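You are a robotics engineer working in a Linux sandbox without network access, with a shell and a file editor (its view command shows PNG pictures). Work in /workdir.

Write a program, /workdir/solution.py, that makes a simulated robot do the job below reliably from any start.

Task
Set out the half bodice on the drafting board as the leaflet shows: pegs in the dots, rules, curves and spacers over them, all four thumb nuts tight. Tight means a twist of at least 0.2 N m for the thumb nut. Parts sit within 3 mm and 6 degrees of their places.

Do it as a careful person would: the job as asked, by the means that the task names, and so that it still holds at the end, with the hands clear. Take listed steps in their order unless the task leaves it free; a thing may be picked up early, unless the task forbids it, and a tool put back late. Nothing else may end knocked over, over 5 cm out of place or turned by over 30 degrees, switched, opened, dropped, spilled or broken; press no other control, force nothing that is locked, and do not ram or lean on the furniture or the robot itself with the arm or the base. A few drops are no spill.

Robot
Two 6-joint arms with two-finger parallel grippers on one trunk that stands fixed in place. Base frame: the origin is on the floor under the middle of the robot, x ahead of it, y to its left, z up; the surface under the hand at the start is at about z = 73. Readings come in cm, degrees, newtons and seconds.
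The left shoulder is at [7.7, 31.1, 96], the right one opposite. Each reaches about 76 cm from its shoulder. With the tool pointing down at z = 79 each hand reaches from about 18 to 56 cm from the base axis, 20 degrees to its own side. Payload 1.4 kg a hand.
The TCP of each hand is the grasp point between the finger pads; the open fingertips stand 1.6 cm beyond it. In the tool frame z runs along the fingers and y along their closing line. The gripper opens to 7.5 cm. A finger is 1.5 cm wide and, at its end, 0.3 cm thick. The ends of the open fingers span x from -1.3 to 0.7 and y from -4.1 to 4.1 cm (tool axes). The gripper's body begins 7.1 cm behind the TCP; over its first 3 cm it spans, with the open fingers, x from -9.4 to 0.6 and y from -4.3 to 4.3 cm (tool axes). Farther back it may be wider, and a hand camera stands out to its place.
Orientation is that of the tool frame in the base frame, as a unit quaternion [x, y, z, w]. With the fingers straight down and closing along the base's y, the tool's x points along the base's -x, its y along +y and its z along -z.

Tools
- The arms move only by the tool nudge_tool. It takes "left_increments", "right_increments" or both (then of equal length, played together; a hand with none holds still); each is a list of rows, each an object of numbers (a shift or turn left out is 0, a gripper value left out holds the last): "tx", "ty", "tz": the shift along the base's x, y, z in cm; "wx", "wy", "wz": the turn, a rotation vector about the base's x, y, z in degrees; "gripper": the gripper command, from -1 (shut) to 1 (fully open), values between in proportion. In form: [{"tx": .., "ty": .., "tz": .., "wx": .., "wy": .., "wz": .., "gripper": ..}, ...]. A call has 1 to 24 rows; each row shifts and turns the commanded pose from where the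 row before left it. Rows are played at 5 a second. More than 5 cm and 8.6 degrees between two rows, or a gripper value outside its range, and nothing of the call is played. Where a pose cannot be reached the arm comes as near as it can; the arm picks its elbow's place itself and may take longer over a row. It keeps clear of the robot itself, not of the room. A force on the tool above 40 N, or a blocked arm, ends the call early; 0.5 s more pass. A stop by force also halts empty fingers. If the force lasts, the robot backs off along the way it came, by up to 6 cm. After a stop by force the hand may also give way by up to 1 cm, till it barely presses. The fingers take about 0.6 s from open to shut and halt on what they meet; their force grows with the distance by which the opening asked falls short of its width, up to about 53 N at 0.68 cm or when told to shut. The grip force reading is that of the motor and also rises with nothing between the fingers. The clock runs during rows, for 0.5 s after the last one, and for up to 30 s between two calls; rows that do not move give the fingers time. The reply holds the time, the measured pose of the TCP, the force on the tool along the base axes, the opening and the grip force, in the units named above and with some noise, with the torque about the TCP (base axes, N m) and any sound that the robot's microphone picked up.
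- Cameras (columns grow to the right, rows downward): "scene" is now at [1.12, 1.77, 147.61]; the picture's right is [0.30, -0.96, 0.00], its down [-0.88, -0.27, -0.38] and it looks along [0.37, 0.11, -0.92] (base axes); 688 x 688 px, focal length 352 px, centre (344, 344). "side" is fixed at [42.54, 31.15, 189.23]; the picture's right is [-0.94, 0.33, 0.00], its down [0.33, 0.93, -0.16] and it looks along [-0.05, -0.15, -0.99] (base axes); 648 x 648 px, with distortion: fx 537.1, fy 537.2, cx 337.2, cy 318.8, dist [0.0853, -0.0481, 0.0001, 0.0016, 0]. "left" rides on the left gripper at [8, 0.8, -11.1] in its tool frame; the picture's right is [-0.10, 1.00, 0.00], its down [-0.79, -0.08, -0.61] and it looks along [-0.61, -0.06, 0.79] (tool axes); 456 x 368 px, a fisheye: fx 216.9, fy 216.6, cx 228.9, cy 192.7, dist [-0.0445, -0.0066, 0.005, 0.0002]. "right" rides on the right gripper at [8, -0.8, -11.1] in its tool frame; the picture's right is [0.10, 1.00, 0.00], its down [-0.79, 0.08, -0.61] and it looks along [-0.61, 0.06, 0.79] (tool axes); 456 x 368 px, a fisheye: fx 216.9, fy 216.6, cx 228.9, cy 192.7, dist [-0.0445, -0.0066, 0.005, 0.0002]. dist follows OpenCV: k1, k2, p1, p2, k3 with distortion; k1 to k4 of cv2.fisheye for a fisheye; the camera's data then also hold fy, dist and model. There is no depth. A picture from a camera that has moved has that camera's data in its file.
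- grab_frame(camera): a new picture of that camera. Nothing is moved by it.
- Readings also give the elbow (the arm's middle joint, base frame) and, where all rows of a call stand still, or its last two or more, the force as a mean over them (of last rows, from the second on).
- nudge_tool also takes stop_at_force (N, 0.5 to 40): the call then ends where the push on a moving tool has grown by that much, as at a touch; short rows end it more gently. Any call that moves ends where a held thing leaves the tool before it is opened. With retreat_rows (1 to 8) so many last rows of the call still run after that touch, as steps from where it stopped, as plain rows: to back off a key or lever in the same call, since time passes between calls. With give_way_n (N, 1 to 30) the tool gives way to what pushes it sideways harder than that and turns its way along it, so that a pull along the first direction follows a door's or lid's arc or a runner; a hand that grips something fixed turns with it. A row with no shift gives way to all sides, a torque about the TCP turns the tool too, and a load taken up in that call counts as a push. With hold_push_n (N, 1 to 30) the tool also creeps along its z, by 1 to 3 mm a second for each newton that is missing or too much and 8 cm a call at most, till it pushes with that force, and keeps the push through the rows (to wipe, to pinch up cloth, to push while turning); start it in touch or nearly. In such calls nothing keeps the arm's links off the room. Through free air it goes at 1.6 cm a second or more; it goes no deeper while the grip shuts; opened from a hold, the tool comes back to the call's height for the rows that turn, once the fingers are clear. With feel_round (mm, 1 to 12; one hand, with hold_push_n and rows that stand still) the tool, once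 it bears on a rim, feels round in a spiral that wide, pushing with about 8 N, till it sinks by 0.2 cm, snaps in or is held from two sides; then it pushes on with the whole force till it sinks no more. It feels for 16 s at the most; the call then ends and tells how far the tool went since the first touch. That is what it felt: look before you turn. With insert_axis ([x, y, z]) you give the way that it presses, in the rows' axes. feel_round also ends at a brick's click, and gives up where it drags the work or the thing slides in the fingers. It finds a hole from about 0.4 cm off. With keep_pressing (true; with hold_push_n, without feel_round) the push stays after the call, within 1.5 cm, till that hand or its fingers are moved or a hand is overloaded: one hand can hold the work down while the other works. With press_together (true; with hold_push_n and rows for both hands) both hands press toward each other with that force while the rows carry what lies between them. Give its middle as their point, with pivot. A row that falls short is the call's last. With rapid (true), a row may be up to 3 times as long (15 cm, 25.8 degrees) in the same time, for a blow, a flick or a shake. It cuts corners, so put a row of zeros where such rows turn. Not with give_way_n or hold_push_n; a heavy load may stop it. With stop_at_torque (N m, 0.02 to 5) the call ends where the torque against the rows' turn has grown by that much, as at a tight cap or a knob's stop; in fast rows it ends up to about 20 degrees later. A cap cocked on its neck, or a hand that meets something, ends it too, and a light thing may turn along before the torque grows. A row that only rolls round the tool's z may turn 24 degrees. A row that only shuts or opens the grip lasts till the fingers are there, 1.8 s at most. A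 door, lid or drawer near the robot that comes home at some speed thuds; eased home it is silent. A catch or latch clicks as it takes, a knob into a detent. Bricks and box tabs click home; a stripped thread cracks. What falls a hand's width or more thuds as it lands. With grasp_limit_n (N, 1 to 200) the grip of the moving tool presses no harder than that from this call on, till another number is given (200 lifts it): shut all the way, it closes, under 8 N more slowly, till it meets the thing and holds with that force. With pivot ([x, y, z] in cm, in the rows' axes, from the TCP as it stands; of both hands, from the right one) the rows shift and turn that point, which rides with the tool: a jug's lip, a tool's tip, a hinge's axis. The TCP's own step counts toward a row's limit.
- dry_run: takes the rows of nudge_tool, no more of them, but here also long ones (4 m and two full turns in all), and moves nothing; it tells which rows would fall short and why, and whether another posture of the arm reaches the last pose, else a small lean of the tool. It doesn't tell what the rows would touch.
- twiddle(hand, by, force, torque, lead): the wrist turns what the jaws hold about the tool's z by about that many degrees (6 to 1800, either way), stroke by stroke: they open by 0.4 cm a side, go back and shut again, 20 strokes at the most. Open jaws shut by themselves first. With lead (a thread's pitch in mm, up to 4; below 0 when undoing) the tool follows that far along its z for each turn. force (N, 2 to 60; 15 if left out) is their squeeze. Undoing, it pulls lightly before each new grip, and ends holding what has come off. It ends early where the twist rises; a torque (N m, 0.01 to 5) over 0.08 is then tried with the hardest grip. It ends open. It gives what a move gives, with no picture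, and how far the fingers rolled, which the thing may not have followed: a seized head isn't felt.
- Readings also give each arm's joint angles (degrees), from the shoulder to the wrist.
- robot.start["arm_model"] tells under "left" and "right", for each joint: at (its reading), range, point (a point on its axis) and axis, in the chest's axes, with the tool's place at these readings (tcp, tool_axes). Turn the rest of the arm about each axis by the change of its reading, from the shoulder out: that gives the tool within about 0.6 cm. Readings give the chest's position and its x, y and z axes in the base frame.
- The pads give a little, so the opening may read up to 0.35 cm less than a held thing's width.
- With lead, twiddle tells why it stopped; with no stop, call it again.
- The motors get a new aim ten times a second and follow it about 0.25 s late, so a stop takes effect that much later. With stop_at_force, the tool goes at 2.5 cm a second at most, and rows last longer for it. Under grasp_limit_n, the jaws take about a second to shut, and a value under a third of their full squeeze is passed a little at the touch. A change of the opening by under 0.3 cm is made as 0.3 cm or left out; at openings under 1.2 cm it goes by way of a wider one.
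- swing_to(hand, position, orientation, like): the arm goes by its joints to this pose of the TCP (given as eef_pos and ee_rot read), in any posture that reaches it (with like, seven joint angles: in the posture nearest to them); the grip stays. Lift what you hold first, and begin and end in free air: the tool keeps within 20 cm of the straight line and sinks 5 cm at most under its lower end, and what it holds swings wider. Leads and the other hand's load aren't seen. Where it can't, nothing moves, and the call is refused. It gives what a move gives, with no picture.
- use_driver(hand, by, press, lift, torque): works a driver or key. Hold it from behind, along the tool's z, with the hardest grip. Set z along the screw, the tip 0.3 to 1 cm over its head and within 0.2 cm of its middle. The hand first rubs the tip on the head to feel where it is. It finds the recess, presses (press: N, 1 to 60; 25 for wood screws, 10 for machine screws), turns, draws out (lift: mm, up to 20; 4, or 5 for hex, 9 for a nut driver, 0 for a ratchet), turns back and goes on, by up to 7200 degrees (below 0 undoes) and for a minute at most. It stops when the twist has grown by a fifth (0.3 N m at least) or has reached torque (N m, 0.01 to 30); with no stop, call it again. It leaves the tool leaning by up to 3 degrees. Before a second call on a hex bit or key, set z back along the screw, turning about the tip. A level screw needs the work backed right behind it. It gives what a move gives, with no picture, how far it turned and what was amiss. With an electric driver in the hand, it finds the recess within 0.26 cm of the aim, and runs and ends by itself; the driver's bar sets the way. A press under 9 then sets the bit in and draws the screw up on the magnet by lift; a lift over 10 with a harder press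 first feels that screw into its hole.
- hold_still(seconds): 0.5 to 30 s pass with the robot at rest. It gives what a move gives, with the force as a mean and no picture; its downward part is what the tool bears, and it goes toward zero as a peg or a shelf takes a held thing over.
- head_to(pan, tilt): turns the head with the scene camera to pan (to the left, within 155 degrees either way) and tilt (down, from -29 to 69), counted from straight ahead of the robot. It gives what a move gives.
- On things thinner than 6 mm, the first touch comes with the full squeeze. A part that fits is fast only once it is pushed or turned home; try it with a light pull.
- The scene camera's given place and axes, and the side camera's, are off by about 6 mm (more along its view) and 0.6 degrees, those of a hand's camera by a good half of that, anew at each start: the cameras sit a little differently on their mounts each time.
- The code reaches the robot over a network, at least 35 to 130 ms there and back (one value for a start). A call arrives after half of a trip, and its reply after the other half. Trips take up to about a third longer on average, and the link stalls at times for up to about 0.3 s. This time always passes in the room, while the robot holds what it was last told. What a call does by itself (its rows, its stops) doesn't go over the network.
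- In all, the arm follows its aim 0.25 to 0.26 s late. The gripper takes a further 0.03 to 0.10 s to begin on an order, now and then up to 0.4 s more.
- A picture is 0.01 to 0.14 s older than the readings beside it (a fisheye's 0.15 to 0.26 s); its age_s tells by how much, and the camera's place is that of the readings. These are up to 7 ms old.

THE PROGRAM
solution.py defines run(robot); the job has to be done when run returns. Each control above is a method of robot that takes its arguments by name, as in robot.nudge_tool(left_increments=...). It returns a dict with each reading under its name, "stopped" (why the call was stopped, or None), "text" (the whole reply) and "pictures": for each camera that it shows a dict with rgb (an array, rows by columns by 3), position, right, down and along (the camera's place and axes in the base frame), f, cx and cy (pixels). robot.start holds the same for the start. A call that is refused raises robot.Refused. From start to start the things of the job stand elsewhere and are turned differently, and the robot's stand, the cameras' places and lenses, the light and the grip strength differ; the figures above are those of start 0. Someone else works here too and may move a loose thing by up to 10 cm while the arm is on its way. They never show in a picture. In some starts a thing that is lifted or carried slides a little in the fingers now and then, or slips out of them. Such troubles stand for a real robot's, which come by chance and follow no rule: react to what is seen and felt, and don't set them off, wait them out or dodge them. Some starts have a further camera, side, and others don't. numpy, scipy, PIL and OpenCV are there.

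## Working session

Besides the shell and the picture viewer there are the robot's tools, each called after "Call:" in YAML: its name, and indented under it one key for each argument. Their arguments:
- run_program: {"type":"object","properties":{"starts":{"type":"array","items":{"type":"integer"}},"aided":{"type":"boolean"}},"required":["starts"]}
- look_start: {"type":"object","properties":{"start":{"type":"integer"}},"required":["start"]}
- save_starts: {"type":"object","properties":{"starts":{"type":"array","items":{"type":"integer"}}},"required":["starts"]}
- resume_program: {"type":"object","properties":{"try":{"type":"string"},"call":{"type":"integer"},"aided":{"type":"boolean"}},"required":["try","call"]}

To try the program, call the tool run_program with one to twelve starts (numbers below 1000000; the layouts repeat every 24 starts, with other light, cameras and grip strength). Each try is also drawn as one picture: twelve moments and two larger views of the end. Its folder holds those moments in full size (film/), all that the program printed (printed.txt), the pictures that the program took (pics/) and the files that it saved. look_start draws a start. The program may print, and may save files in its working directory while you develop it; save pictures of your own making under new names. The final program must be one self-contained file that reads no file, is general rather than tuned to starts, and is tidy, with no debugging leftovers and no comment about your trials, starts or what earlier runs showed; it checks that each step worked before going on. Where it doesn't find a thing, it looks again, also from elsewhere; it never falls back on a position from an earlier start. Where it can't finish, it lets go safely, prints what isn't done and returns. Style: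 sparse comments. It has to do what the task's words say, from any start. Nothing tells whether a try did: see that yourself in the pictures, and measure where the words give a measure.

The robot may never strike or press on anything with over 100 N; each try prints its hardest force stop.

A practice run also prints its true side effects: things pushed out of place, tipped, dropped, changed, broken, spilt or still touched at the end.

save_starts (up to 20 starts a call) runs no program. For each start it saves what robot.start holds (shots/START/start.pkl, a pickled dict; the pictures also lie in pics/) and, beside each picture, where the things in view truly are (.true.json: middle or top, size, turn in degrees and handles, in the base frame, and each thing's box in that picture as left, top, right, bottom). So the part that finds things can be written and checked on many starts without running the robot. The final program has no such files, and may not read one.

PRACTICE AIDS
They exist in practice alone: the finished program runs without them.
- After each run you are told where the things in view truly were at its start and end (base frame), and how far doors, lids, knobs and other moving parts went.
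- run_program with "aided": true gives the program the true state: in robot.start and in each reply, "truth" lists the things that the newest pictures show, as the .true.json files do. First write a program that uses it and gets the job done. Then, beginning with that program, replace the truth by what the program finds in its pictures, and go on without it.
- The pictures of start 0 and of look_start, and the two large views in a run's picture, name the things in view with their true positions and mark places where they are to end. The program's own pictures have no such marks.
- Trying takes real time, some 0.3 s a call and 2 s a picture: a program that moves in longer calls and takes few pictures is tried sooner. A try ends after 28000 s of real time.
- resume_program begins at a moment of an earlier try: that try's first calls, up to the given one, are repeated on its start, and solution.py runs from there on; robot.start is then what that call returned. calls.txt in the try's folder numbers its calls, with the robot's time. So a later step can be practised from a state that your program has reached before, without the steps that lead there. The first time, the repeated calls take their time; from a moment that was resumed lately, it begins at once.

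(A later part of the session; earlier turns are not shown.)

```bash
cd /workdir && wc -l src/*.py && cat final.sh mk.sh main.py && cat src/f_table.py
```

```text
   141 src/a_geom.py
    86 src/b_kin.py
   167 src/c_parts.py
   267 src/d_pic.py
   229 src/e_arm.py
   357 src/f_table.py
   235 src/g_plan.py
   308 src/h_stock.py
   381 src/i_hands.py
    82 src/j_job.py
  2253 total
#!/bin/sh
cat src/*.py | grep -v '#D$' > solution.py
python3 -c "import solution" && python3 -m pyflakes solution.py 2>/dev/null
wc solution.py
#!/bin/sh
cat src/*.py "$@" > solution.py
WALL=11000;TROUBLES=12
class Enough(Exception): pass
_ck=checkpoint;_note=note;NT=[0]
def note(tag,*a):
    _note(tag,*a);NT[0]+=tag=='TROUBLE'
def checkpoint(job):
    _ck(job)
    if not NT[1:] and (time.time()-W0>WALL or NT[0]>=TROUBLES): NT.append(1);raise Enough()
def run(robot):
    robot=Spy(robot)
    j=restore(Job,robot,BLOB) if 'BLOB' in globals() else Job(robot)
    try:
        if j.board is None: j.survey();checkpoint(j)
        if not any(t.lifted for t in j.things): j.take_stock()
        for place in STEPS[sum(t.place is not None and (t.shape is not NUT or t.tight) for t in j.things):]: j.set_out(place)
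        j.withdraw();j.scene();note('DONE')
    except Exception: note('EXC',traceback.format_exc())
    import resource;note('cpu',time.process_time(),'MB',resource.getrusage(0).ru_maxrss/1024)
    NT.append(1);keep(j)
# ---------------------------------------------------------------- what stands where

WORK_AREA = ((14, 82), (-55, 84))
LEAFLET = box(6.0, 22.0) + (5.2, 0, 0)
LEAFLET_TOP = TABLE + 36
CARRY = TOP + 6.0


class Thing:
    def __init__(self, name, shape, pose=None):
        self.name, self.shape, self.pose = name, shape, pose
        self.lifted, self.traced, self.place = False, False, None
        self.turned, self.spared, self.tight = 0.0, 0, False


class Relief:
    """Heights of everything on the table, also widened by some margins."""
    STEP, CORNER, MARGINS = 0.2, np.array([-30.0, -90.0]), (0.2, 0.4, 0.6, 1.2)

    def __init__(self, solids):
        z = np.full((650, 1000), TABLE, np.float32)
        for outline, top in sorted(solids, key=lambda solid: solid[1]):
            cells = np.rint(((outline[:, :2] - self.CORNER) / self.STEP - 0.5)[:, ::-1] * 16).astype(np.int32)
            cv2.fillPoly(z, [cells], float(top), shift=4)
        sizes = [2 * round(m / self.STEP) - 1 for m in self.MARGINS]
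        self.maps = [cv2.dilate(z, cv2.getStructuringElement(cv2.MORPH_ELLIPSE, (s, s))) for s in sizes]
        self.maps.append(cv2.morphologyEx(z, cv2.MORPH_OPEN, np.ones((7, 7))))

    def height(self, X, level=-1):
        """The heights under points; with no level given, pins are left out."""
        cell = ((X[..., :2] - self.CORNER) / self.STEP).astype(int)
        return self.maps[level][cell[..., 0].clip(0, 649), cell[..., 1].clip(0, 999)]

    def shown(self, picture, X):
        """Which points the picture shows with nothing in front of them."""
        line = X[..., None, :] + unit(picture.place[:3, 3] - X)[..., None, :] * np.arange(0.6, 3.1, 0.8)[:, None]
        return picture.shows(X) & (self.height(line) < line[..., 2]).all(-1)

    def depth(self, X, level):
        """How deep the deepest of each set of points lies in something."""
        return (self.height(X, level) - X[..., 2]).max(-1)

    def crowding(self, T, opening):
        """What it costs to have the hand at each of the poses T; infinite where it would touch something."""
        tips, roots = apply(T, finger_points(opening, FINGER[:5])), apply(T, finger_points(opening, FINGER[5:]))
        body = apply(T, BODY)
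        hit = (self.depth(tips, 0) > 0.25) | (self.depth(roots, 2) > -0.2) | (self.depth(body, 2) > 0.1)
        tight = 4.0 * (self.depth(tips, 1) > 0.25) + 1.5 * (self.depth(tips, 2) > 0.25)
        tight += 2.0 * (self.depth(roots, 3) > -0.5) + 2.0 * (self.depth(body, 3) > -1.5)
        room = off_plate(np.concatenate([roots, body], -2))
        return np.where(hit | (room < 0.3), np.inf, tight + 4 * np.maximum(1.8 - room, 0) ** 2)


def hide_thing(picture, shape, T, margin=0.3):
    X = apply(T, shape.core)
    sizes = 1.2 * picture.f[0] * (shape.width / 2 + margin) / norm(X - picture.place[:3, 3], axis=1)
    for uv, size in zip(np.rint(picture.pixel(X)).astype(int), sizes):
        cv2.circle(picture.open, uv.tolist(), int(size) + 2, 0, -1)


def hide_prism(picture, outline, low, high):
    X = resample(outline, 2.0)[0] * (1, 1, 0)
    picture.hide_hull(np.vstack([X + low * UP, X + high * UP]), 1)


def band(X, D, inside, outside):
    """Points just inside an outline, which count for it, and just outside, which count against it."""
    out = np.cross(D, UP)
    return np.vstack([X - inside * out, X + outside * out]), np.repeat([1, -1], len(X)) / len(X)


def find_slabs(picture, shape, area, z, yaws=None):
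    """Scores and poses of where such a rule or curve may lie at height z, the best first."""
    X, weights = band(shape.outline, shape.ways, 0.45, 0.7)
    layers = [(np.minimum(picture.patches(shape.hue, picture.span(5, z)) / 0.6, 1) - 0.5, X, weights)]
    if yaws is None:
        yaws = rad(np.arange(0, 180 if shape.reversible or shape.lopsided else 360, 3))
    return [(score, levelled(T, z)) for score, T in picture.search(layers, z + 0.7 * THICK, area, yaws) if score > 0.3]


def rim_matcher(pictures, shape):
    """A function that gives the same for a nut or spacer near a pose, by its rims alone: its top may gleam like the table."""
    levels = [np.log(p.rgb.max(2) + 20) / 0.3 if shape is SPACER else p.colour(GOLD) / -15 for p in pictures]

    def match(known, radius, step=0.08):
        steps = np.arange(-radius, radius, step)
        offsets, rims = vec(steps[:, None], steps, 0), []

        def rises(X, D):
            n = picture.edge_axes(known, X, D)[2]
            uv = picture.pixel(apply(known, X) + offsets[:, :, None])
            rise = picture.sample(level, uv + 1.3 * n) - picture.sample(level, uv - 1.3 * n)
            return np.clip(rise, -1, 1) * picture.sample(picture.open, uv)

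        for picture, level in zip(pictures, levels):
            eye = picture.eye(known)
            rims.append(rises(*shape.silhouette(eye)))
            if shape is SPACER:
                rims.append(np.abs(rises(*shape.hole_rims(eye))))
                if len(shape.wall_top(eye)[0]):
                    rims.append(-rises(*shape.wall_top(eye)))
        score = np.concatenate(rims, 2).mean(2).astype(np.float32)
        return [(score[p], shift(offsets[p]) @ known) for p in summits(score, 21, 0.25)]

    return match


def disc_spots(picture, shape, area, z):
    """Where something like a nut or spacer stands out from the ground on nearly all sides."""
    step, radius = 0.15, shape.width / 2
    xs, ys = (np.arange(lo - 3, hi + 3, step) for lo, hi in area)
    uv = picture.pixel(vec(xs[:, None], ys, z + 0.6 * shape.height))
    if shape is SPACER:
        image = -np.log(picture.rgb.max(2) + 10) - 0.5 * np.ptp(picture.rgb, axis=2) / (picture.grey + 15)
    else:
        image = picture.patches(GOLD, picture.span(5, z))
    view, seen = cv2.GaussianBlur(picture.sample(image, uv), (0, 0), 1.3), picture.sample(picture.open, uv) > 0
    steps = []
    for way in ring(0, 1, 16)[0][:, :2]:
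        inner, outer = (-np.rint(way * r / step).astype(int) for r in (0.62 * radius, radius + 0.75))
        steps.append((np.roll(view, inner, (0, 1)) - np.roll(view, outer, (0, 1))) * np.roll(seen, inner, (0, 1)))
    score = cv2.GaussianBlur(np.sort(np.minimum(steps, 0.7), 0)[2:8].mean(0), (0, 0), 1)[20:-20, 20:-20]
    return [shift((xs[i + 20], ys[j + 20], z)) for i, j in summits(score, 21, 0.1, 50)]


def find_discs(picture, shape, area, z):
    match = rim_matcher([picture], shape)
    return best_first(found for T in disc_spots(picture, shape, area, z) for found in match(T, 0.5)[:1])


def best_first(scored):
    return sorted(scored, key=lambda item: -item[0])


def square(T, reach):
    return [(c - reach, c + reach) for c in T[:2, 3]]


def find_leaflet(picture, board):
    y = np.arange(-25, 25.1, 0.5)
    weights = np.where(np.abs(y) < 21.3, 1.0, -1.0) / len(y)
    layers = [(picture.contrast(), np.vstack([vec(0.5, y, 0), vec(-0.7, y, 0)]), np.r_[weights, -weights])]
    return picture.search(layers, TABLE, ((board[0, 3] + 19, 78), (-20, 50)), rad(np.arange(-24, 25, 1.5)))[0][1]


def find_rack(picture):
    X, weights = band(*resample(RACK, 0.4), 0.6, 1.3)
    layers = [(np.minimum(picture.colour(WOOD, True) / 0.13, 1) - 0.5, X, weights)]
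    score, T = picture.search(layers, RACK_TOP - 0.6, WORK_AREA, rad(np.arange(0, 180, 2)))[0]
    return levelled(T, TABLE) if score > 0.35 else None


def polar(arm, T):
    """A tool pose as reach, heading, height, yaw from that heading, tilt and roll."""
    x, y, z = T[:3, 3] - arm.foot * (1, 1, 0)
    heading = np.arctan2(y, x)
    yaw, pitch, roll = Rotation.from_matrix(T[:3, :3] @ about(1, np.pi)).as_euler("ZYX")
    return np.array([np.hypot(x, y), heading, z, wrap(yaw - heading), -pitch, roll])


def from_polar(arm, c):
    r, heading, z, yaw, tilt, roll = np.moveaxis(np.asarray(c, float), -1, 0)
    R = about(2, heading + yaw) @ about(1, -tilt) @ about(0, roll) @ about(1, np.pi)
    return pose(R, vec(r * np.cos(heading), r * np.sin(heading), z) + arm.foot * (1, 1, 0))


class Table:
    """The robot's knowledge of the table, and its ways of moving and looking over it."""

    def __init__(self, robot):
        self.robot = robot
        self.arms = [Arm(robot, "left"), Arm(robot, "right")]
        self.board = self.leaflet = self.rack = None
        self.scene_error = np.eye(4)
        self.things = []

    def relief(self, *without):
        solids = []
        if self.board is not None:
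            solids += [(apply(self.board, BOARD), TOP), (apply(self.leaflet, LEAFLET), LEAFLET_TOP)]
            solids += [(apply(self.board, PEG.outline + STUDS[s]), TOP + STUD_HEIGHT[s]) for s in STUDS]
        if self.rack is not None:
            solids.append((apply(self.rack, RACK), RACK_TOP))
        for thing in self.things:
            if thing not in without and thing.pose is not None:
                X = apply(thing.pose, thing.shape.hull)
                rim = cv2.convexHull(np.float32(X[:, :2]))[:, 0] if thing.shape.round else X[:len(thing.shape.outline)]
                solids.append((rim, X[:, 2].max()))
        return Relief(solids)

    def travel(self, arm, T, opening=None):
        """Swing round the arm's foot to T, drawing in or rising where something is in the way."""
        for other in self.arms:
            if other is not arm and not other.parked and not arm.parked is None:
                self.park(other)
        arm.parked = False
        a, b = polar(arm, arm.tool), polar(arm, T)
        relief = self.relief(arm.load and arm.load[0])
        fingers = finger_points(max(arm.opening, opening or 0), FINGER[::2])
        carried = fingers[:1] if arm.load is None else apply(arm.load[1], arm.load[0].shape.hull[::5])
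        t = np.linspace(0, 1, 41)[:, None]
        hump = np.minimum(1, 4 * np.minimum(t, 1 - t))
        options = []
        for inward, upward in ((0, 0), (0, 3), (4, 1), (-4, 1), (8, 2), (0, 8), (-8, 4), (14, 4), (8, 10), (20, 8)):
            s = t if inward == upward == 0 else np.clip(1.3 * t - 0.15, 0, 1)
            path = from_polar(arm, a + s * (b - a) + np.sin(hump * np.pi / 2) * (-inward, 0, upward, 0, 0, 0))
            hand, load = apply(path, np.vstack([fingers, BODY])), apply(path, carried)
            faults = np.maximum(-slack(arm.solve(path, 1)), 0) + np.maximum(relief.depth(hand, 3) + 1.0, 0)
            faults += np.maximum(relief.depth(load, 3) + 1.0, 0)
            faults += np.maximum(1.2 - np.minimum(off_plate(hand), off_plate(load, PLATE_Z[0] - 1.3)), 0)
            options.append((faults[2:-2].sum() + 0.01 * len(options), path))
            if options[-1][0] < 0.2:
                break
        q = arm.solve(min(options, key=lambda option: option[0])[1])
        strides = np.abs(deg(np.diff(q, axis=0))) / (4.5, 4.5, 6, 6, 6, 7)
        s = np.r_[0, np.cumsum(strides.max(1) + 1e-6)]
        at = s[-1] * eased(int(1.4 * s[-1]) + 3)
        if not arm.follow(np.stack([np.interp(at, s, joint) for joint in q.T], 1), opening=opening):
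            raise Trouble(f"the {arm.hand} arm was stopped on its way: {arm.reply['stopped']}")

    def park(self, arm):
        arm.parked = None
        self.travel(arm, from_polar(arm, (29, arm.side * rad(85), 97, 0, 0, 0)))
        arm.parked = True

    def park_all(self):
        for arm in self.arms:
            if not arm.parked:
                self.park(arm)

    def scene(self):
        self.park_all()
        picture = Picture(self.robot.grab_frame(camera="scene")["pictures"]["scene"])
        picture.place = picture.place @ self.scene_error
        u, v = picture.pixel(grid(range(22, 58), range(-35, 65), [TABLE])).astype(int).clip(0, len(picture.grey) - 1).T
        picture.balance(picture.rgb[v, u])
        hide_prism(picture, box(PLATE_X, PLATE_Y), *PLATE_Z)
        return picture

    def hide_known(self, picture, without=None, only_placed=False):
        for thing in self.things:
            if thing is not without and thing.pose is not None and (thing.place is not None or not only_placed):
                hide_thing(picture, thing.shape, thing.pose)

    def see_board(self, picture, wide=False):
        """The board's pose as this hand picture shows it; None if it is not made out."""
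        camera = picture.place
        frame = shift(camera[:3, 3] + 14 * camera[:3, 2])
        doubt, reaches = np.r_[[rad(0.3)] * 3, 0.4, 0.4, 0.15], (7, 4, 2, 1.5)
        if wide:
            picture.aim_at_board(self.board)
            doubt, reaches = np.r_[[rad(4)] * 3, 2, 2, 2], (10, 8, 6, 4, 2, 1.5)
        T, share, count = picture.fit_board(self.board, frame, doubt, reaches)
        T, picture.place = camera @ inv(picture.place) @ T, camera
        picture.quality = share, count  #D
        enough = count > 90 and share > 0.6 if wide else count > 6 and share > 0.5
        return T if enough else None

    def board_in_view(self, arm, T):
        """How much of the board's drawing the hand camera sees from each of the tool poses T."""
        X = apply(inv(T @ arm.mount) @ self.board, LINES[0][::4])
        uv = Picture(self.robot.start["pictures"][arm.hand]).project(X)
        return ((norm(uv - (228, 140), axis=-1) < 170) & (np.abs(uv[..., 1] - 110) < 100) & (norm(X, axis=-1) < 38)).mean(1)

    def viewpoints(self, arm, count):
        """Poses, as unlike as can be, from which the hand camera sees much of the board."""
        n, rng = 6000, np.random.default_rng(0)
        T = from_polar(arm, rng.uniform((22, -1.1, 84, -1.8, -0.25, 0), (60, 1.3, 91, 1.8, 0.65, 0), (n, 6)))
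        q, seen, hand = arm.solve(T, 1), self.board_in_view(arm, T), apply(T, BODY)
        free = (slack(q) > 4) & (self.relief().depth(hand + (4, 0, 0), 3) < -6) & (hand[..., 0].min(1) > PLATE_X + 1)
        good = np.flatnonzero(free & (seen >= min(0.5, np.sort(seen[free])[-60])))
        chosen = [good[np.argmax(seen[good] + 0.02 * T[good, 2, 3] - 0.2 * np.abs(q[good, 5]))]]
        spread = q[good] * (1, 2, 1, 2, 2, 1)
        while len(chosen) < count:
            gaps = norm(spread[:, None] - q[chosen] * (1, 2, 1, 2, 2, 1), axis=2).min(1)
            chosen.append(good[gaps.argmax()])
        return T[chosen]

    def touching_poses(self, arm):
        """Two poses with the fingertips on the bare board and much of its drawing in view."""
        x, y, yaw = grid(np.arange(-16, 20, 3), np.arange(-9, 13, 3), rad(np.arange(0, 360, 20))).T
        T = self.board @ flat(x, y, 0, yaw) @ hand_over(rad(10))
        costs = pose_costs(arm, self.relief(), T, 4.0) - 8 * self.board_in_view(arm, T)
        first = T[costs.argmin()]
        return first, T[(costs + 10 * (norm((T - first)[:, :3, 3], axis=1) < 5)).argmin()]

    def view_board(self, arm, touching=False):
        view = arm.look()
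        seen = self.see_board(view, wide=True)
        if seen is None:
            return []
        view.board, view.touching = inv(view.place) @ seen, touching
        view.tips = [(side, view.fingertip(arm.tool, view.opening, side)) for side in (-1, 1) if not touching]
        return [view]

    def calibrate(self, arm, board_doubt):
        views, agree = [], 0
        for k, T in enumerate(self.viewpoints(arm, 18)):
            self.travel(arm, T, opening=(7.5, 2.5)[k % 2])
            arm.hold()
            views += self.view_board(arm)
            if views:
                board, agree = arm.calibrate(views, self.board, board_doubt)
            if agree >= 10:
                break
        if agree < 6:
            raise Trouble(f"the {arm.hand} hand's camera does not make out the board")
        given, self.board = self.board, board
        for T in self.touching_poses(arm):
            self.travel(arm, lift(6) @ T, opening=2.5)
            arm.line(lift(0.4) @ T)
            touching = abs(arm.touch(TOP)) < 0.55
            views += self.view_board(arm, touching)
            note("touch", touching, lowest_corner(arm.tool, arm.opening) - TOP, lowest_corner(inv(arm.mount @ views[-1].board), arm.opening), views[-1].quality)  #D
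            arm.line(lift(6) @ T, rest=0)
        self.board = arm.calibrate(views, given, board_doubt)[0]
        note("calibrated", [lowest_corner(inv(arm.mount @ v.board), v.opening).round(3) for v in views if v.touching], deg(arm.errors[:6]), arm.errors[17:])  #D

    def move_board(self, board):
        self.board = levelled(board, TOP)
        for thing in self.things:
            if thing.place is not None:
                thing.pose = self.board @ thing.place.pose

    def follow_board(self, picture):
        """Check in a head picture whether the board has been pushed. True if so."""
        everything = picture.open.copy()
        self.hide_known(picture, only_placed=True)
        doubt = (1e-4, 1e-4, 0.03, 0.5, 0.5, 1e-3)
        fits = [picture.fit_board(self.board, self.board, doubt, (4, 3, 2, 1.5))]
        picture.open = everything
        if fits[0][1] < 0.6:
            guess = picture.find_board(yaw_of(self.board) + rad(np.arange(-40, 41, 2)))
            fits += [picture.fit_board(start, start, doubt, (4, 3, 2, 1.5)) for start in (guess, self.board)]
            fits = fits[1:2] if fits[1][2] > 1.3 * fits[2][2] + 10 else fits[:0]
        note("follow", [f[1:] for f in fits], [norm(apply(f[0], BOARD) - apply(self.board, BOARD), axis=1).max() for f in fits])  #D
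        moved = bool(fits) and norm(apply(fits[0][0], BOARD) - apply(self.board, BOARD), axis=1).max() > 0.7
        if moved:
            self.move_board(fits[0][0])
        return moved

    def survey(self):
        """Find the board and the leaflet, calibrate both arms and the head camera on the board."""
        picture = self.scene()
        self.board = picture.find_board(rad(np.arange(0, 360, 2)))
        self.leaflet = find_leaflet(picture, self.board)
        doubt = (1e-4, 1e-4, 0.03, 0.5, 0.5, 1e-3)
        self.board = levelled(picture.fit_board(self.board, self.board, doubt, (4, 3, 2, 1.5))[0], TOP)
        self.calibrate(self.arms[0], 1.0)
        self.calibrate(self.arms[1], 0.02)
        doubt = np.r_[[rad(0.6)] * 3, 0.6, 0.6, 0.9]
        seen = picture.fit_board(self.board, picture.place, doubt, (8, 6, 4, 2, 1.5))[0]
        self.scene_error = inv(picture.place) @ self.board @ inv(seen) @ picture.place
        picture.place = picture.place @ self.scene_error
        self.leaflet = find_leaflet(picture, self.board)
```

```bash
cd /workdir && cat src/i_hands.py
```

```text
# ---------------------------------------------------------------- taking and putting

SLIDES = [(0.4, 0), (-0.4, 0), (0.8, 0), (-0.8, 0), (0, 3), (0, -3), (0, 6), (0, -6)]
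PECKS = vec((0, 0, 1, -1, 0, 0, 2, -2), (0, 0, 0, 0, 0.8, -0.8, 0, 0), 0) * 0.12


def gripped(grip, start, tool):
    """A part's pose in the tool's frame once the jaws have squared it up between them."""
    off = shift(-PAD[0]) @ inv(start @ grip) @ tool @ shift(PAD[0])
    kept = pose(about(1, rotvec(off[:3, :3])[1]), off[:3, 3] * (1, 0, 1))
    return inv(grip @ shift(PAD[0]) @ kept @ shift(-PAD[0]))


def turned_like(shape, T, model):
    """T, turned as near to model as the part's symmetry allows."""
    if shape.round and not askew(T):
        return flat(*T[:3, 3], yaw_of(model))
    turned = T @ turns(shape)
    return turned[norm((turned - model)[:, :3, :3], axis=(1, 2)).argmin()]


def underside(shape, T):
    return apply(T, shape.hull)[:, 2].min()


def holding(arm, shape):
    return abs(arm.opening - shape.width + 0.12) < 0.35


class Hands(Stock):
    def approach(self, leg, thing):
        """Bring the fingertips just over a thing, by sight. Gives its pose; None if it lies otherwise than planned."""
        arm, shape = leg.arm, thing.shape
        opening = 0 if leg.kind == "drag" else gape(shape)
        tips = lowest_corner(leg.start @ leg.grip, opening)
        depth = apply(leg.start, shape.hull)[:, 2].max() - tips
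        self.travel(arm, lift(max(CARRY - tips, depth + 2.5)) @ leg.start @ leg.grip, opening)
        arm.hold()
        self.sight(arm, thing, True)
        for attempt in range(5):
            start = turned_like(shape, thing.pose, leg.start)
            if (apart(start, leg.start) > 1.5 or norm(rotvec((inv(start) @ leg.start)[:3, :3])) > rad(10)
                    or slack(arm.solve(start @ leg.grip)) < -2):
                self.rise(arm)
                return None
            T = lift(depth + 0.8) @ start @ leg.grip
            if attempt == 4 or attempt and norm((apply(T, PAD) - apply(arm.tool, PAD))[:, :2]) < 0.25:
                return start
            if attempt:
                arm.line(lift(2) @ T, rest=0)
            arm.line(T, rest=3)
            self.sight(arm, thing, False)

    @staticmethod
    def come_down(arm, T):
        """Land at T from above; the joints' friction is taken up better each time."""
        for attempt in range(3):
            if attempt:
                arm.line(lift(1.8) @ T, rest=0)
            arm.line(T, speed=1.3, rest=3)
            note("land", (apply(arm.tool, PAD) - apply(T, PAD))[0] * 10)  #D
            if norm((apply(arm.tool, PAD) - apply(T, PAD))[0, :2]) < 0.25:
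                return

    def take(self, leg, thing, start):
        """Grip a thing, with the fingertips down on what it stands on, and lift it."""
        arm, shape = leg.arm, thing.shape
        T = start @ leg.grip
        ground = lowest_corner(T, gape(shape))
        grounded = self.relief(thing).depth(apply(T, finger_points(gape(shape), FINGER[:1])), 0) > -0.12
        self.come_down(arm, arm.raised(T, 0.45 * grounded, PAD))
        over = arm.touch(ground) if grounded else 0
        if over > 0.6:
            self.lose(thing, start)
            raise Trouble(f"the fingers came down on something beside the {thing.name}")
        arm.hold(5, opening=0)
        note("grip", thing.name, "over", over, "off", (apply(arm.tool, PAD) - apply(T, PAD))[0] * 10, "width", arm.opening)  #D
        if not holding(arm, shape):
            self.lose(thing, start)
            raise Trouble(f"the fingers did not close on the {thing.name}")
        settled = lift((grounded and over > -0.6) * (ground - lowest_corner(arm.tool, arm.opening))) @ arm.tool
        arm.gripped = gripped(leg.grip, start, settled)
        arm.load, arm.origin = (thing, arm.gripped), settled @ arm.gripped
        thing.lifted = True
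        if shape is PEG:
            arm.line(lift(2.2) @ arm.tool, speed=0.7, rest=0, free=False)
        self.rise(arm)

    def drag(self, leg, thing, start):
        arm, way = leg.arm, (leg.end - leg.start)[:3, 3]
        T = start @ leg.grip
        self.come_down(arm, arm.raised(T, 0.45, PAD))
        over = arm.touch(lowest_corner(T, 0))
        note("drag", over, way, (arm.tool - T)[:3, 3] * 10)  #D
        arm.line(shift(way - 0.8 * UP) @ arm.tool, speed=0.6, rest=1, free=False)
        note("dragged", (arm.tool - T)[:3, 3] - way, arm.reply[arm.hand + "_ft_force"])  #D
        self.lose(thing, shift(way) @ start)
        self.rise(arm)

    def rise(self, arm):
        T = arm.tool
        lowest = apply(T, PAD)[0, 2] - 0.5 if arm.load is None else underside(arm.load[0].shape, T @ arm.load[1])
        if lowest < CARRY - 0.5:
            arm.line(lift(CARRY - lowest) @ T, rest=0)

    def let_go(self, arm, opening):
        arm.load = None
        arm.hold(4, opening=opening)
        self.rise(arm)

    @staticmethod
    def see_peg(arm):
        """A peg is loose in the rack, so its tip may hang to one side. Brass behind it lengthens it, so it is seen from two places."""
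        tool, (peg, held), slides = arm.tool, arm.load, []
        ahead = about(2, yaw_of(tool))[:, 0]
        for aside in (2, 0):
            arm.line(tool @ shift((0, aside * np.sign(tool[0, 1]), 0)), rest=3)
            picture = arm.look()
            slides.append(picture.peg_tip(arm.tool @ held, ahead))
        T, slide = arm.tool @ held, np.clip(min(slides), -1, 1)
        T = pose(rot(np.cross(ahead, UP) * slide / PEG_LENGTH) @ T[:3, :3], T[:3, 3] + slide * ahead)
        note("held", picture, peg, T, 1.0, 0, "slide", slide * 10, "lean", deg(ahead @ T[:3, 2]), np.array(slides) * 10)  #D
        truth_note("peg")  #D
        arm.load = peg, inv(arm.tool) @ T
        return picture

    @staticmethod
    def see_load(arm, picture):
        """Measure how the load sits in the fingers; it may have slid or tipped between the pads."""
        thing, tool = arm.load[0], arm.tool
        shape = thing.shape
        frame = pose(about(2, yaw_of(tool)), apply(tool, PAD)[0])
        doubt = (rad(0.4), rad(1.2), 1e-4 if shape.round else rad(0.7), 0.2, 0.1, 0.04)

        def refit(start):
            return fit_part([picture], shape, start, frame, doubt, (3, 2, 1.5))

        expected, moved = tool @ arm.gripped, False
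        T, share, count = refit(expected)
        if share <= 0.92:
            starts = [frame @ pose(about(1, rad(tip)), (slide, 0, 0)) @ inv(frame) @ expected for slide, tip in SLIDES]
            rival = max(map(refit, starts), key=lambda result: result[2])
            moved = (0.75 if shape.round else 0.9) * rival[2] - 3 > count
            if moved:
                unslid = refit(shift(frame[:3, 0] * (frame[:3, 0] @ (expected - rival[0])[:3, 3])) @ rival[0])
                T, share, count = rival if rival[2] > unslid[2] + 4 else unslid
        note("held", picture, thing, T, share, count, [int(moved)], "moved", (inv(frame) @ T @ inv(expected) @ frame)[:3, 3] * 10, deg(rotvec((inv(frame) @ T @ inv(expected) @ frame)[:3, :3])))  #D
        if share > (0.36 if shape is SPACER else 0.45):
            arm.load = thing, inv(tool) @ T
            if moved:
                arm.gripped = arm.load[1]

    def check_load(self, arm):
        thing = arm.load[0]
        if not holding(arm, thing.shape):
            raise Trouble(f"the {thing.name} slipped out of the fingers")
        tumbled = thing.shape.round and askew(thing.pose)
        if thing.shape is PEG and not tumbled and (arm.tool @ arm.load[1])[2, 3] > TOP + 1.8:
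            return self.see_peg(arm)
        picture = arm.look()
        if thing.shape is not PEG and not tumbled:
            self.see_load(arm, picture)
        return picture

    def inspect(self, arm, board):
        """From one picture: how the load sits in the fingers, and where the board is. board is where it was last seen."""
        thing, picture = arm.load[0], self.check_load(arm)
        hide_thing(picture, thing.shape, arm.tool @ arm.load[1])
        self.hide_known(picture, thing)
        seen = self.see_board(picture)
        note("board", picture, None, seen, *picture.quality[:2], "moved", None if seen is None else apply(seen @ inv(self.board), arm.tool[:3, 3]) * 10 - arm.tool[:3, 3] * 10)  #D
        if seen is None and picture.shows(apply(self.board, LINES[0])).sum() > 80:
            raise Trouble("the board is not where it was")
        return board if seen is None else seen

    def carry_over(self, arm, T):
        self.travel(arm, lift(max(CARRY - underside(arm.load[0].shape, T), 3)) @ T @ inv(arm.load[1]))
        arm.hold()

    def lay_down(self, arm, end):
        thing = arm.load[0]
        self.carry_over(arm, end)
        self.check_load(arm)
        arm.line(lift(2.0 if thing.shape is PEG else 1.0) @ end @ inv(arm.load[1]))
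        self.push_down(arm, end)
        if askew(thing.pose):
            self.lose(thing, end)
        else:
            thing.pose = levelled(arm.tool @ arm.load[1], end[2, 3])
        self.let_go(arm, gape(thing.shape))

    def line_up(self, arm, board, entry, mouths):
        """Bring the load's holes right over the mouths, by sight. Gives the board's pose as last seen."""
        shape = arm.load[0].shape
        gap = 0.5 + 0.022 * norm(mouths[-1] - mouths[0])
        for attempt in range(7):
            points, targets = apply(arm.load[1], shape.holes), apply(board, mouths)
            step, _, miss = arm.wrist_step(points, targets)
            over = (apply(arm.tool, points) - targets)[:, 2].min()
            note("aim", "step", deg(step), "miss", miss * 10, "over", over)  #D
            if not 0.5 * gap < over < gap + 0.7 or np.abs(step).max() > rad(1.5):
                hover = arm.raised(board @ entry @ inv(arm.load[1]), gap, points)
                if over < gap + 1.5:
                    arm.line(lift(2) @ hover, rest=0)
                arm.line(hover, rest=3)
            elif miss < 0.07 or attempt == 6:
                break
            else:
                arm.trim(points, targets, 0.04)
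            board = self.inspect(arm, board)
        return board

    def seat(self, leg, thing, place):
        """Bring the held thing's holes onto the pins, or a peg's tip into its hole."""
        arm, shape = leg.arm, thing.shape
        end = inv(self.board) @ leg.end
        order = norm((apply(end, shape.holes)[:, None] - place.mouths)[..., :2], axis=2).argmin(1)
        mouths = place.mouths[order] - 0.05 * UP
        span = mouths[-1] - mouths[0]
        entry = pose(rot(np.cross(span, UP) * span[2] / (span @ span + 1e-9)) @ end[:3, :3])
        entry[:3, 3] = (mouths - apply(entry, shape.holes))[[0, -1]].mean(0)
        self.carry_over(arm, leg.end)
        board = self.inspect(arm, self.board)
        for peck in PECKS @ about(2, yaw_of(leg.end @ leg.grip) - yaw_of(board)).T:
            board = self.line_up(arm, board, shift(peck) @ entry, mouths + peck)
            points, targets = apply(arm.load[1], shape.holes), apply(board, mouths)
            z = targets[:, 2].mean()
            depth = z - arm.dip(points.mean(0), z - 0.55)
            shallowest = (targets - apply(arm.tool, points))[:, 2].min()
            note("dip", depth, shallowest, arm.arc_misses(arm.q, points, targets).ravel() * 10, arm.reply[arm.hand + "_ft_force"])  #D
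            if shape is NUT and depth > 0.07 and self.catch_thread(arm, board @ end, z):
                return board @ end
            if shape is not NUT and depth > 0.25 and self.push_home(arm, board @ end, z, shape.holes[place.studs[order]]):
                return board @ end
            arm.look(); note("MISSED", thing.name); truth_note(thing.name)  #D
            height = apply(arm.tool, points)[:, 2].mean()
            if z - height < 0.55:
                higher = inv(arm.tool) @ lift(0.7 * np.clip(shallowest - 0.08, -0.4, 0.4)) @ arm.tool
                arm.gripped, arm.load = higher @ arm.gripped, (thing, higher @ arm.load[1])
            arm.line(lift(z + 3 - height) @ arm.tool, rest=2)
            board = self.inspect(arm, board)
        raise Trouble(f"the {thing.name} does not go on")

    def push_down(self, arm, goal):
        """Lower the load to goal in short steps. Gives how far over it the load stops."""
        held = arm.load[1]
        left = (arm.tool @ held)[2, 3] - goal[2, 3]
        for _ in range(8):
            arm.line(lift(max(left - 1.1, -0.5)) @ goal @ inv(held), speed=0.6, rest=1, free=False)
            before, left = left, (arm.tool @ held)[2, 3] - goal[2, 3]
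            note("down", left, (inv(goal) @ arm.tool @ held)[:2, 3] * 10, deg(rotvec((inv(goal) @ arm.tool @ held)[:3, :3])), arm.reply[arm.hand + "_ft_force"])  #D
            if left > before - 0.15 or left < 0.05:
                break
        return left

    def push_home(self, arm, goal, z, on_studs):
        """Push the load down from the mouths at height z. A hole may catch on a stud's ledge and has to be rocked off it."""
        if arm.load[0].shape is PEG:
            return self.push_down(arm, lift(0.2) @ goal) < 0.4 and apart(arm.tool @ arm.load[1], goal) < 0.5
        left, held = self.push_down(arm, goal), arm.load[1]
        for force in (4, 6, 7) if len(on_studs) and goal[2, 3] + left < z - 0.55 else ():
            arm.look(); truth_note(arm.load[0].name)  #D
            for point in apply(held, on_studs):
                arm.rock(point, force)
            note("rocked", force, (arm.tool @ held)[2, 3] - goal[2, 3], (inv(goal) @ arm.tool @ held)[:2, 3] * 10)  #D
            if apart(arm.tool @ held, goal) > 0.9:
                return False
            left = self.push_down(arm, goal)
            if left < 0.2:
                break
        return left < 0.3 and apart(arm.tool @ held, goal) < 0.5

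    def catch_thread(self, arm, seat, stud_top):
        """Turn the held nut with a light push. True if it has sunk onto its stud."""
        held = arm.load[1]
        yaws = turning_room(arm, self.relief(arm.load[0]), seat, inv(held))
        height = stud_top - seat[2, 3]
        wind(arm, seat, inv(held), yaws[-1] if len(yaws) else nut_yaw(arm, seat) - 0.5, (height - 0.5, height - 0.8), free=False)
        sunk = stud_top - (arm.tool @ held)[2, 3]
        note("thread", sunk, (inv(seat) @ arm.tool @ held)[:2, 3] * 10, arm.reply[arm.hand + "_ft_force"], arm.reply[arm.hand + "_moment"])  #D
        return sunk > 0.35 and apart(arm.tool @ held, seat) < 0.5

    def confirm(self, arm, thing):
        """Let go, and look whether the thing lies in its place."""
        shape = thing.shape
        self.let_go(arm, shape.width + 0.8)
        for _ in range(2):
            arm.hold()
            picture = arm.look()
            fingers = picture.open.copy()
            self.hide_known(picture)
            board = self.see_board(picture)
            goal = (self.board if board is None else board) @ thing.place.pose
            picture.open = fingers
            doubt = (rad(1), rad(1), 1e-4 if shape.round else rad(1), 0.2, 0.2, 0.2)
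            T, share, count = fit_part([picture], shape, goal, goal, doubt, (4, 2.5, 1.5), TOP)
            note("confirm", picture, thing, T, share, count, board is not None, (inv(goal) @ T)[:3, 3] * 10, deg(rotvec((inv(goal) @ T)[:3, :3])))  #D
            truth_note(thing.name)  #D
            if share > (0.55 if shape is PEG else least_share(shape)) or thing.tight:
                return
            arm.line(lift(4) @ arm.tool)
        self.lose(thing, thing.pose)
        raise Trouble(f"the {thing.name} does not lie in its place")

    def run_down(self, thing):
        """Screw a nut down, stroke by stroke, and tighten it."""
        relief, seat, (G, own) = self.relief(thing), thing.pose, grips(NUT)
        options = [(arm, grip, turning_room(arm, relief, seat, grip), cost + 0.7 * arm.parked)
                   for arm in self.arms for grip, cost in zip(G, own)]
        arm, grip, yaws, _ = min(options, key=lambda option: option[3] + 80 / (len(option[2]) + 0.01))
        if len(yaws) < 5:
            raise Trouble("there is no room to turn the nut")
        yaws = yaws[thing.spared:max(len(yaws) - thing.spared, thing.spared + 4)]
        note("strokes", arm.hand, deg(tilt_of(grip)), deg(yaws[0] - yaws[-1]), deg(arm.solve(round_nut(seat, yaws[[0, -1]], grip))).round().tolist())  #D
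        if apart(arm.tool @ inv(grip), seat) > 0.5 or abs(arm.tool[2, 2] - grip[2, 2]) > 0.01 or not holding(arm, NUT):
            self.clear_hands()
            self.travel(arm, round_nut(seat, yaws[0], grip, 4.5), gape(NUT) + 1.2)
            arm.line(round_nut(seat, yaws[0], grip), speed=1.0)
        snug, begun = False, thing.turned
        while thing.turned < begun + rad(3000):
            if not any(wind(arm, seat, grip, yaws[0], rapid=True, rest=2, free=thing.turned < rad(500), regrip=gape(NUT) + 0.5) for _ in range(2)):
                thing.spared += 2
                raise Trouble("the hand could not swing round the nut")
            note("back", (arm.tool @ inv(grip))[:3, 3] - seat[:3, 3], arm.opening)  #D
            if not holding(arm, NUT):
                self.confirm(arm, thing)
                raise Trouble("the fingers missed the nut")
            if snug and tighten(arm, seat, grip):
                thing.tight = True
                return arm
            brisk = thing.turned + yaws[0] - yaws[-1] < rad(1850)
            snug = not wind(arm, seat, grip, yaws[-1], rapid=brisk, rest=0, free=False, stop_at_torque=0.25)
            thing.turned += yaws[0] - nut_yaw(arm, seat)
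            note("cw", deg(thing.turned), (arm.tool @ inv(grip))[:3, 3] - seat[:3, 3], arm.opening, arm.reply[arm.hand + "_ft_force"], arm.reply[arm.hand + "_moment"])  #D
        raise Trouble("the nut does not get tight")

    def set_aside(self, arm):
        """Lay the load on the bare board, or else back where it came from."""
        thing, held = arm.load
        self.rise(arm)
        self.follow_board(self.scene())
        relief = self.relief(thing)
        costs, ends = grip_costs(arm, relief, thing.shape, resting_places(self.board, relief, thing.shape), inv(held)[None], gape(thing.shape))
        self.lay_down(arm, ends[costs.argmin(), 0] if np.isfinite(costs).any() else arm.origin)

    def clear_hands(self):
        for arm in self.arms:
            if arm.load is not None and holding(arm, arm.load[0].shape):
                self.set_aside(arm)
            elif not arm.parked:
                if arm.load is not None:
                    self.lose(arm.load[0], arm.tool @ arm.load[1])
                self.let_go(arm, arm.opening + 1 if arm.opening > 0.4 else 0)


def nut_yaw(arm, seat):
    x, y = seat[:2, 3] - arm.foot[:2]
    return np.arctan2(y, x) + wrap(yaw_of(arm.tool) + np.pi - np.arctan2(y, x))


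def wind(arm, seat, grip, yaw, heights=(NUT_HOLD, NUT_HOLD), rapid=False, rest=1, **options):
    """Swing the hand round a stud."""
    start = nut_yaw(arm, seat)
    n = int(abs(deg(yaw - start)) / (14 if rapid else 7.5)) + 2
    t = (np.arange(1, n + 1) / n + eased(n)) / 2 if rapid else np.linspace(0.04, 1, n)
    path = round_nut(seat, start + t * (yaw - start), grip, np.interp(t, (0, 1), heights))
    return arm.follow(arm.solve(path), rest, rapid=rapid, **options)


def tighten(arm, seat, grip):
    """Turn on in small steps till the wrist feels twice the twist that is asked for, on top of its own friction."""
    start, twists = nut_yaw(arm, seat), []
    for step in rad(np.arange(2, 30, 2)):
        arm.follow([arm.solve(round_nut(seat, start - step, grip))], free=False)
        twists.append(arm.reply[arm.hand + "_moment"][2])
        if min(twists[-2:]) > 0.5 and len(twists) > 1:
            break
    note("tighten", twists)  #D
    return max(twists) > 0.42
```

```bash
cd /workdir && cat src/j_job.py
```

```text
# ---------------------------------------------------------------- the job

class Job(Hands):
    def choose(self, place):
        """The thing that is easiest to bring to a place, and the first leg of its way."""
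        options = [(plan(self.arms, self.relief(thing), self.board, thing, self.board @ place.pose), thing)
                   for thing in self.loose(place.shape) if thing.pose is not None]
        options = [(leg, thing) for leg, thing in options if leg is not None]
        return min(options, key=lambda o: o[0].cost + 6 * self.doubts(place.shape, o[1].pose) + 40 * askew(o[1].pose), default=(None, None))

    def bring(self, place):
        """Take one leg toward filling a place. Gives the arm that filled it, if one did."""
        leg, thing = self.choose(place)
        if leg is None:
            self.hunt(place.shape)
            leg, thing = self.choose(place)
        if leg is None:
            raise Trouble(f"nothing for {place.name} is in sight and in reach")
        arm = leg.arm
        note("PLAN", place.name, arm.hand, leg.kind, leg.cost, "tilt", deg(tilt_of(leg.start @ leg.grip)), deg(tilt_of(leg.end @ leg.grip)), deg(lean_of(leg.start)), deg(lean_of(leg.end)), deg(arm.solve(leg.start @ leg.grip)).round(), deg(arm.solve(leg.end @ leg.grip)).round())  #D
        start = self.approach(leg, thing)
        if start is None:
            return None
        if leg.kind == "drag":
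            return self.drag(leg, thing, start)
        self.take(leg, thing, start)
        if leg.kind == "relay":
            return self.lay_down(arm, leg.end)
        try:
            self.seat(leg, thing, place)
        except Trouble:
            if holding(arm, thing.shape) or apart(arm.tool @ arm.load[1], leg.end) > 0.6:
                raise
        thing.place, thing.pose, arm.load = place, self.board @ place.pose, None
        return arm

    def set_out(self, place):
        """Fill one place. After any trouble the hands are freed and the table is looked over anew."""
        upset = False
        for _ in range(16):
            checkpoint(self)  #D
            try:
                if upset:
                    self.clear_hands()
                while self.mishaps:
                    upset |= not self.look_round(*self.mishaps.pop())
                if upset:
                    self.take_stock()
                    upset = False
                arm = None if any(thing.place is place for thing in self.things) else self.bring(place)
                for thing in self.things:
                    if thing.place is place:
                        return self.confirm(self.run_down(thing) if place.shape is NUT else arm, thing)
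            except (Trouble, self.robot.Refused) as trouble:
                note("TROUBLE", trouble)  #D
                print(f"Trying again for {place.name}: {trouble}.")
                upset = True
        raise Trouble(f"{place.name} could not be set")

    def withdraw(self):
        for _ in range(3):
            try:
                self.clear_hands()
                return self.park_all()
            except (Trouble, self.robot.Refused) as trouble:
                print(f"Trying again to withdraw: {trouble}.")


def run(robot):
    job, to_do = Job(robot), list(STEPS)
    try:
        job.survey()
        job.take_stock()
        while to_do:
            job.set_out(to_do[0])
            to_do.pop(0)
        print("The half bodice is set out and its nuts are tight.")
    except Exception as trouble:
        print(f"Gave up: {trouble}. Not done: {', '.join(place.name for place in to_do)}.")
    job.withdraw()
```

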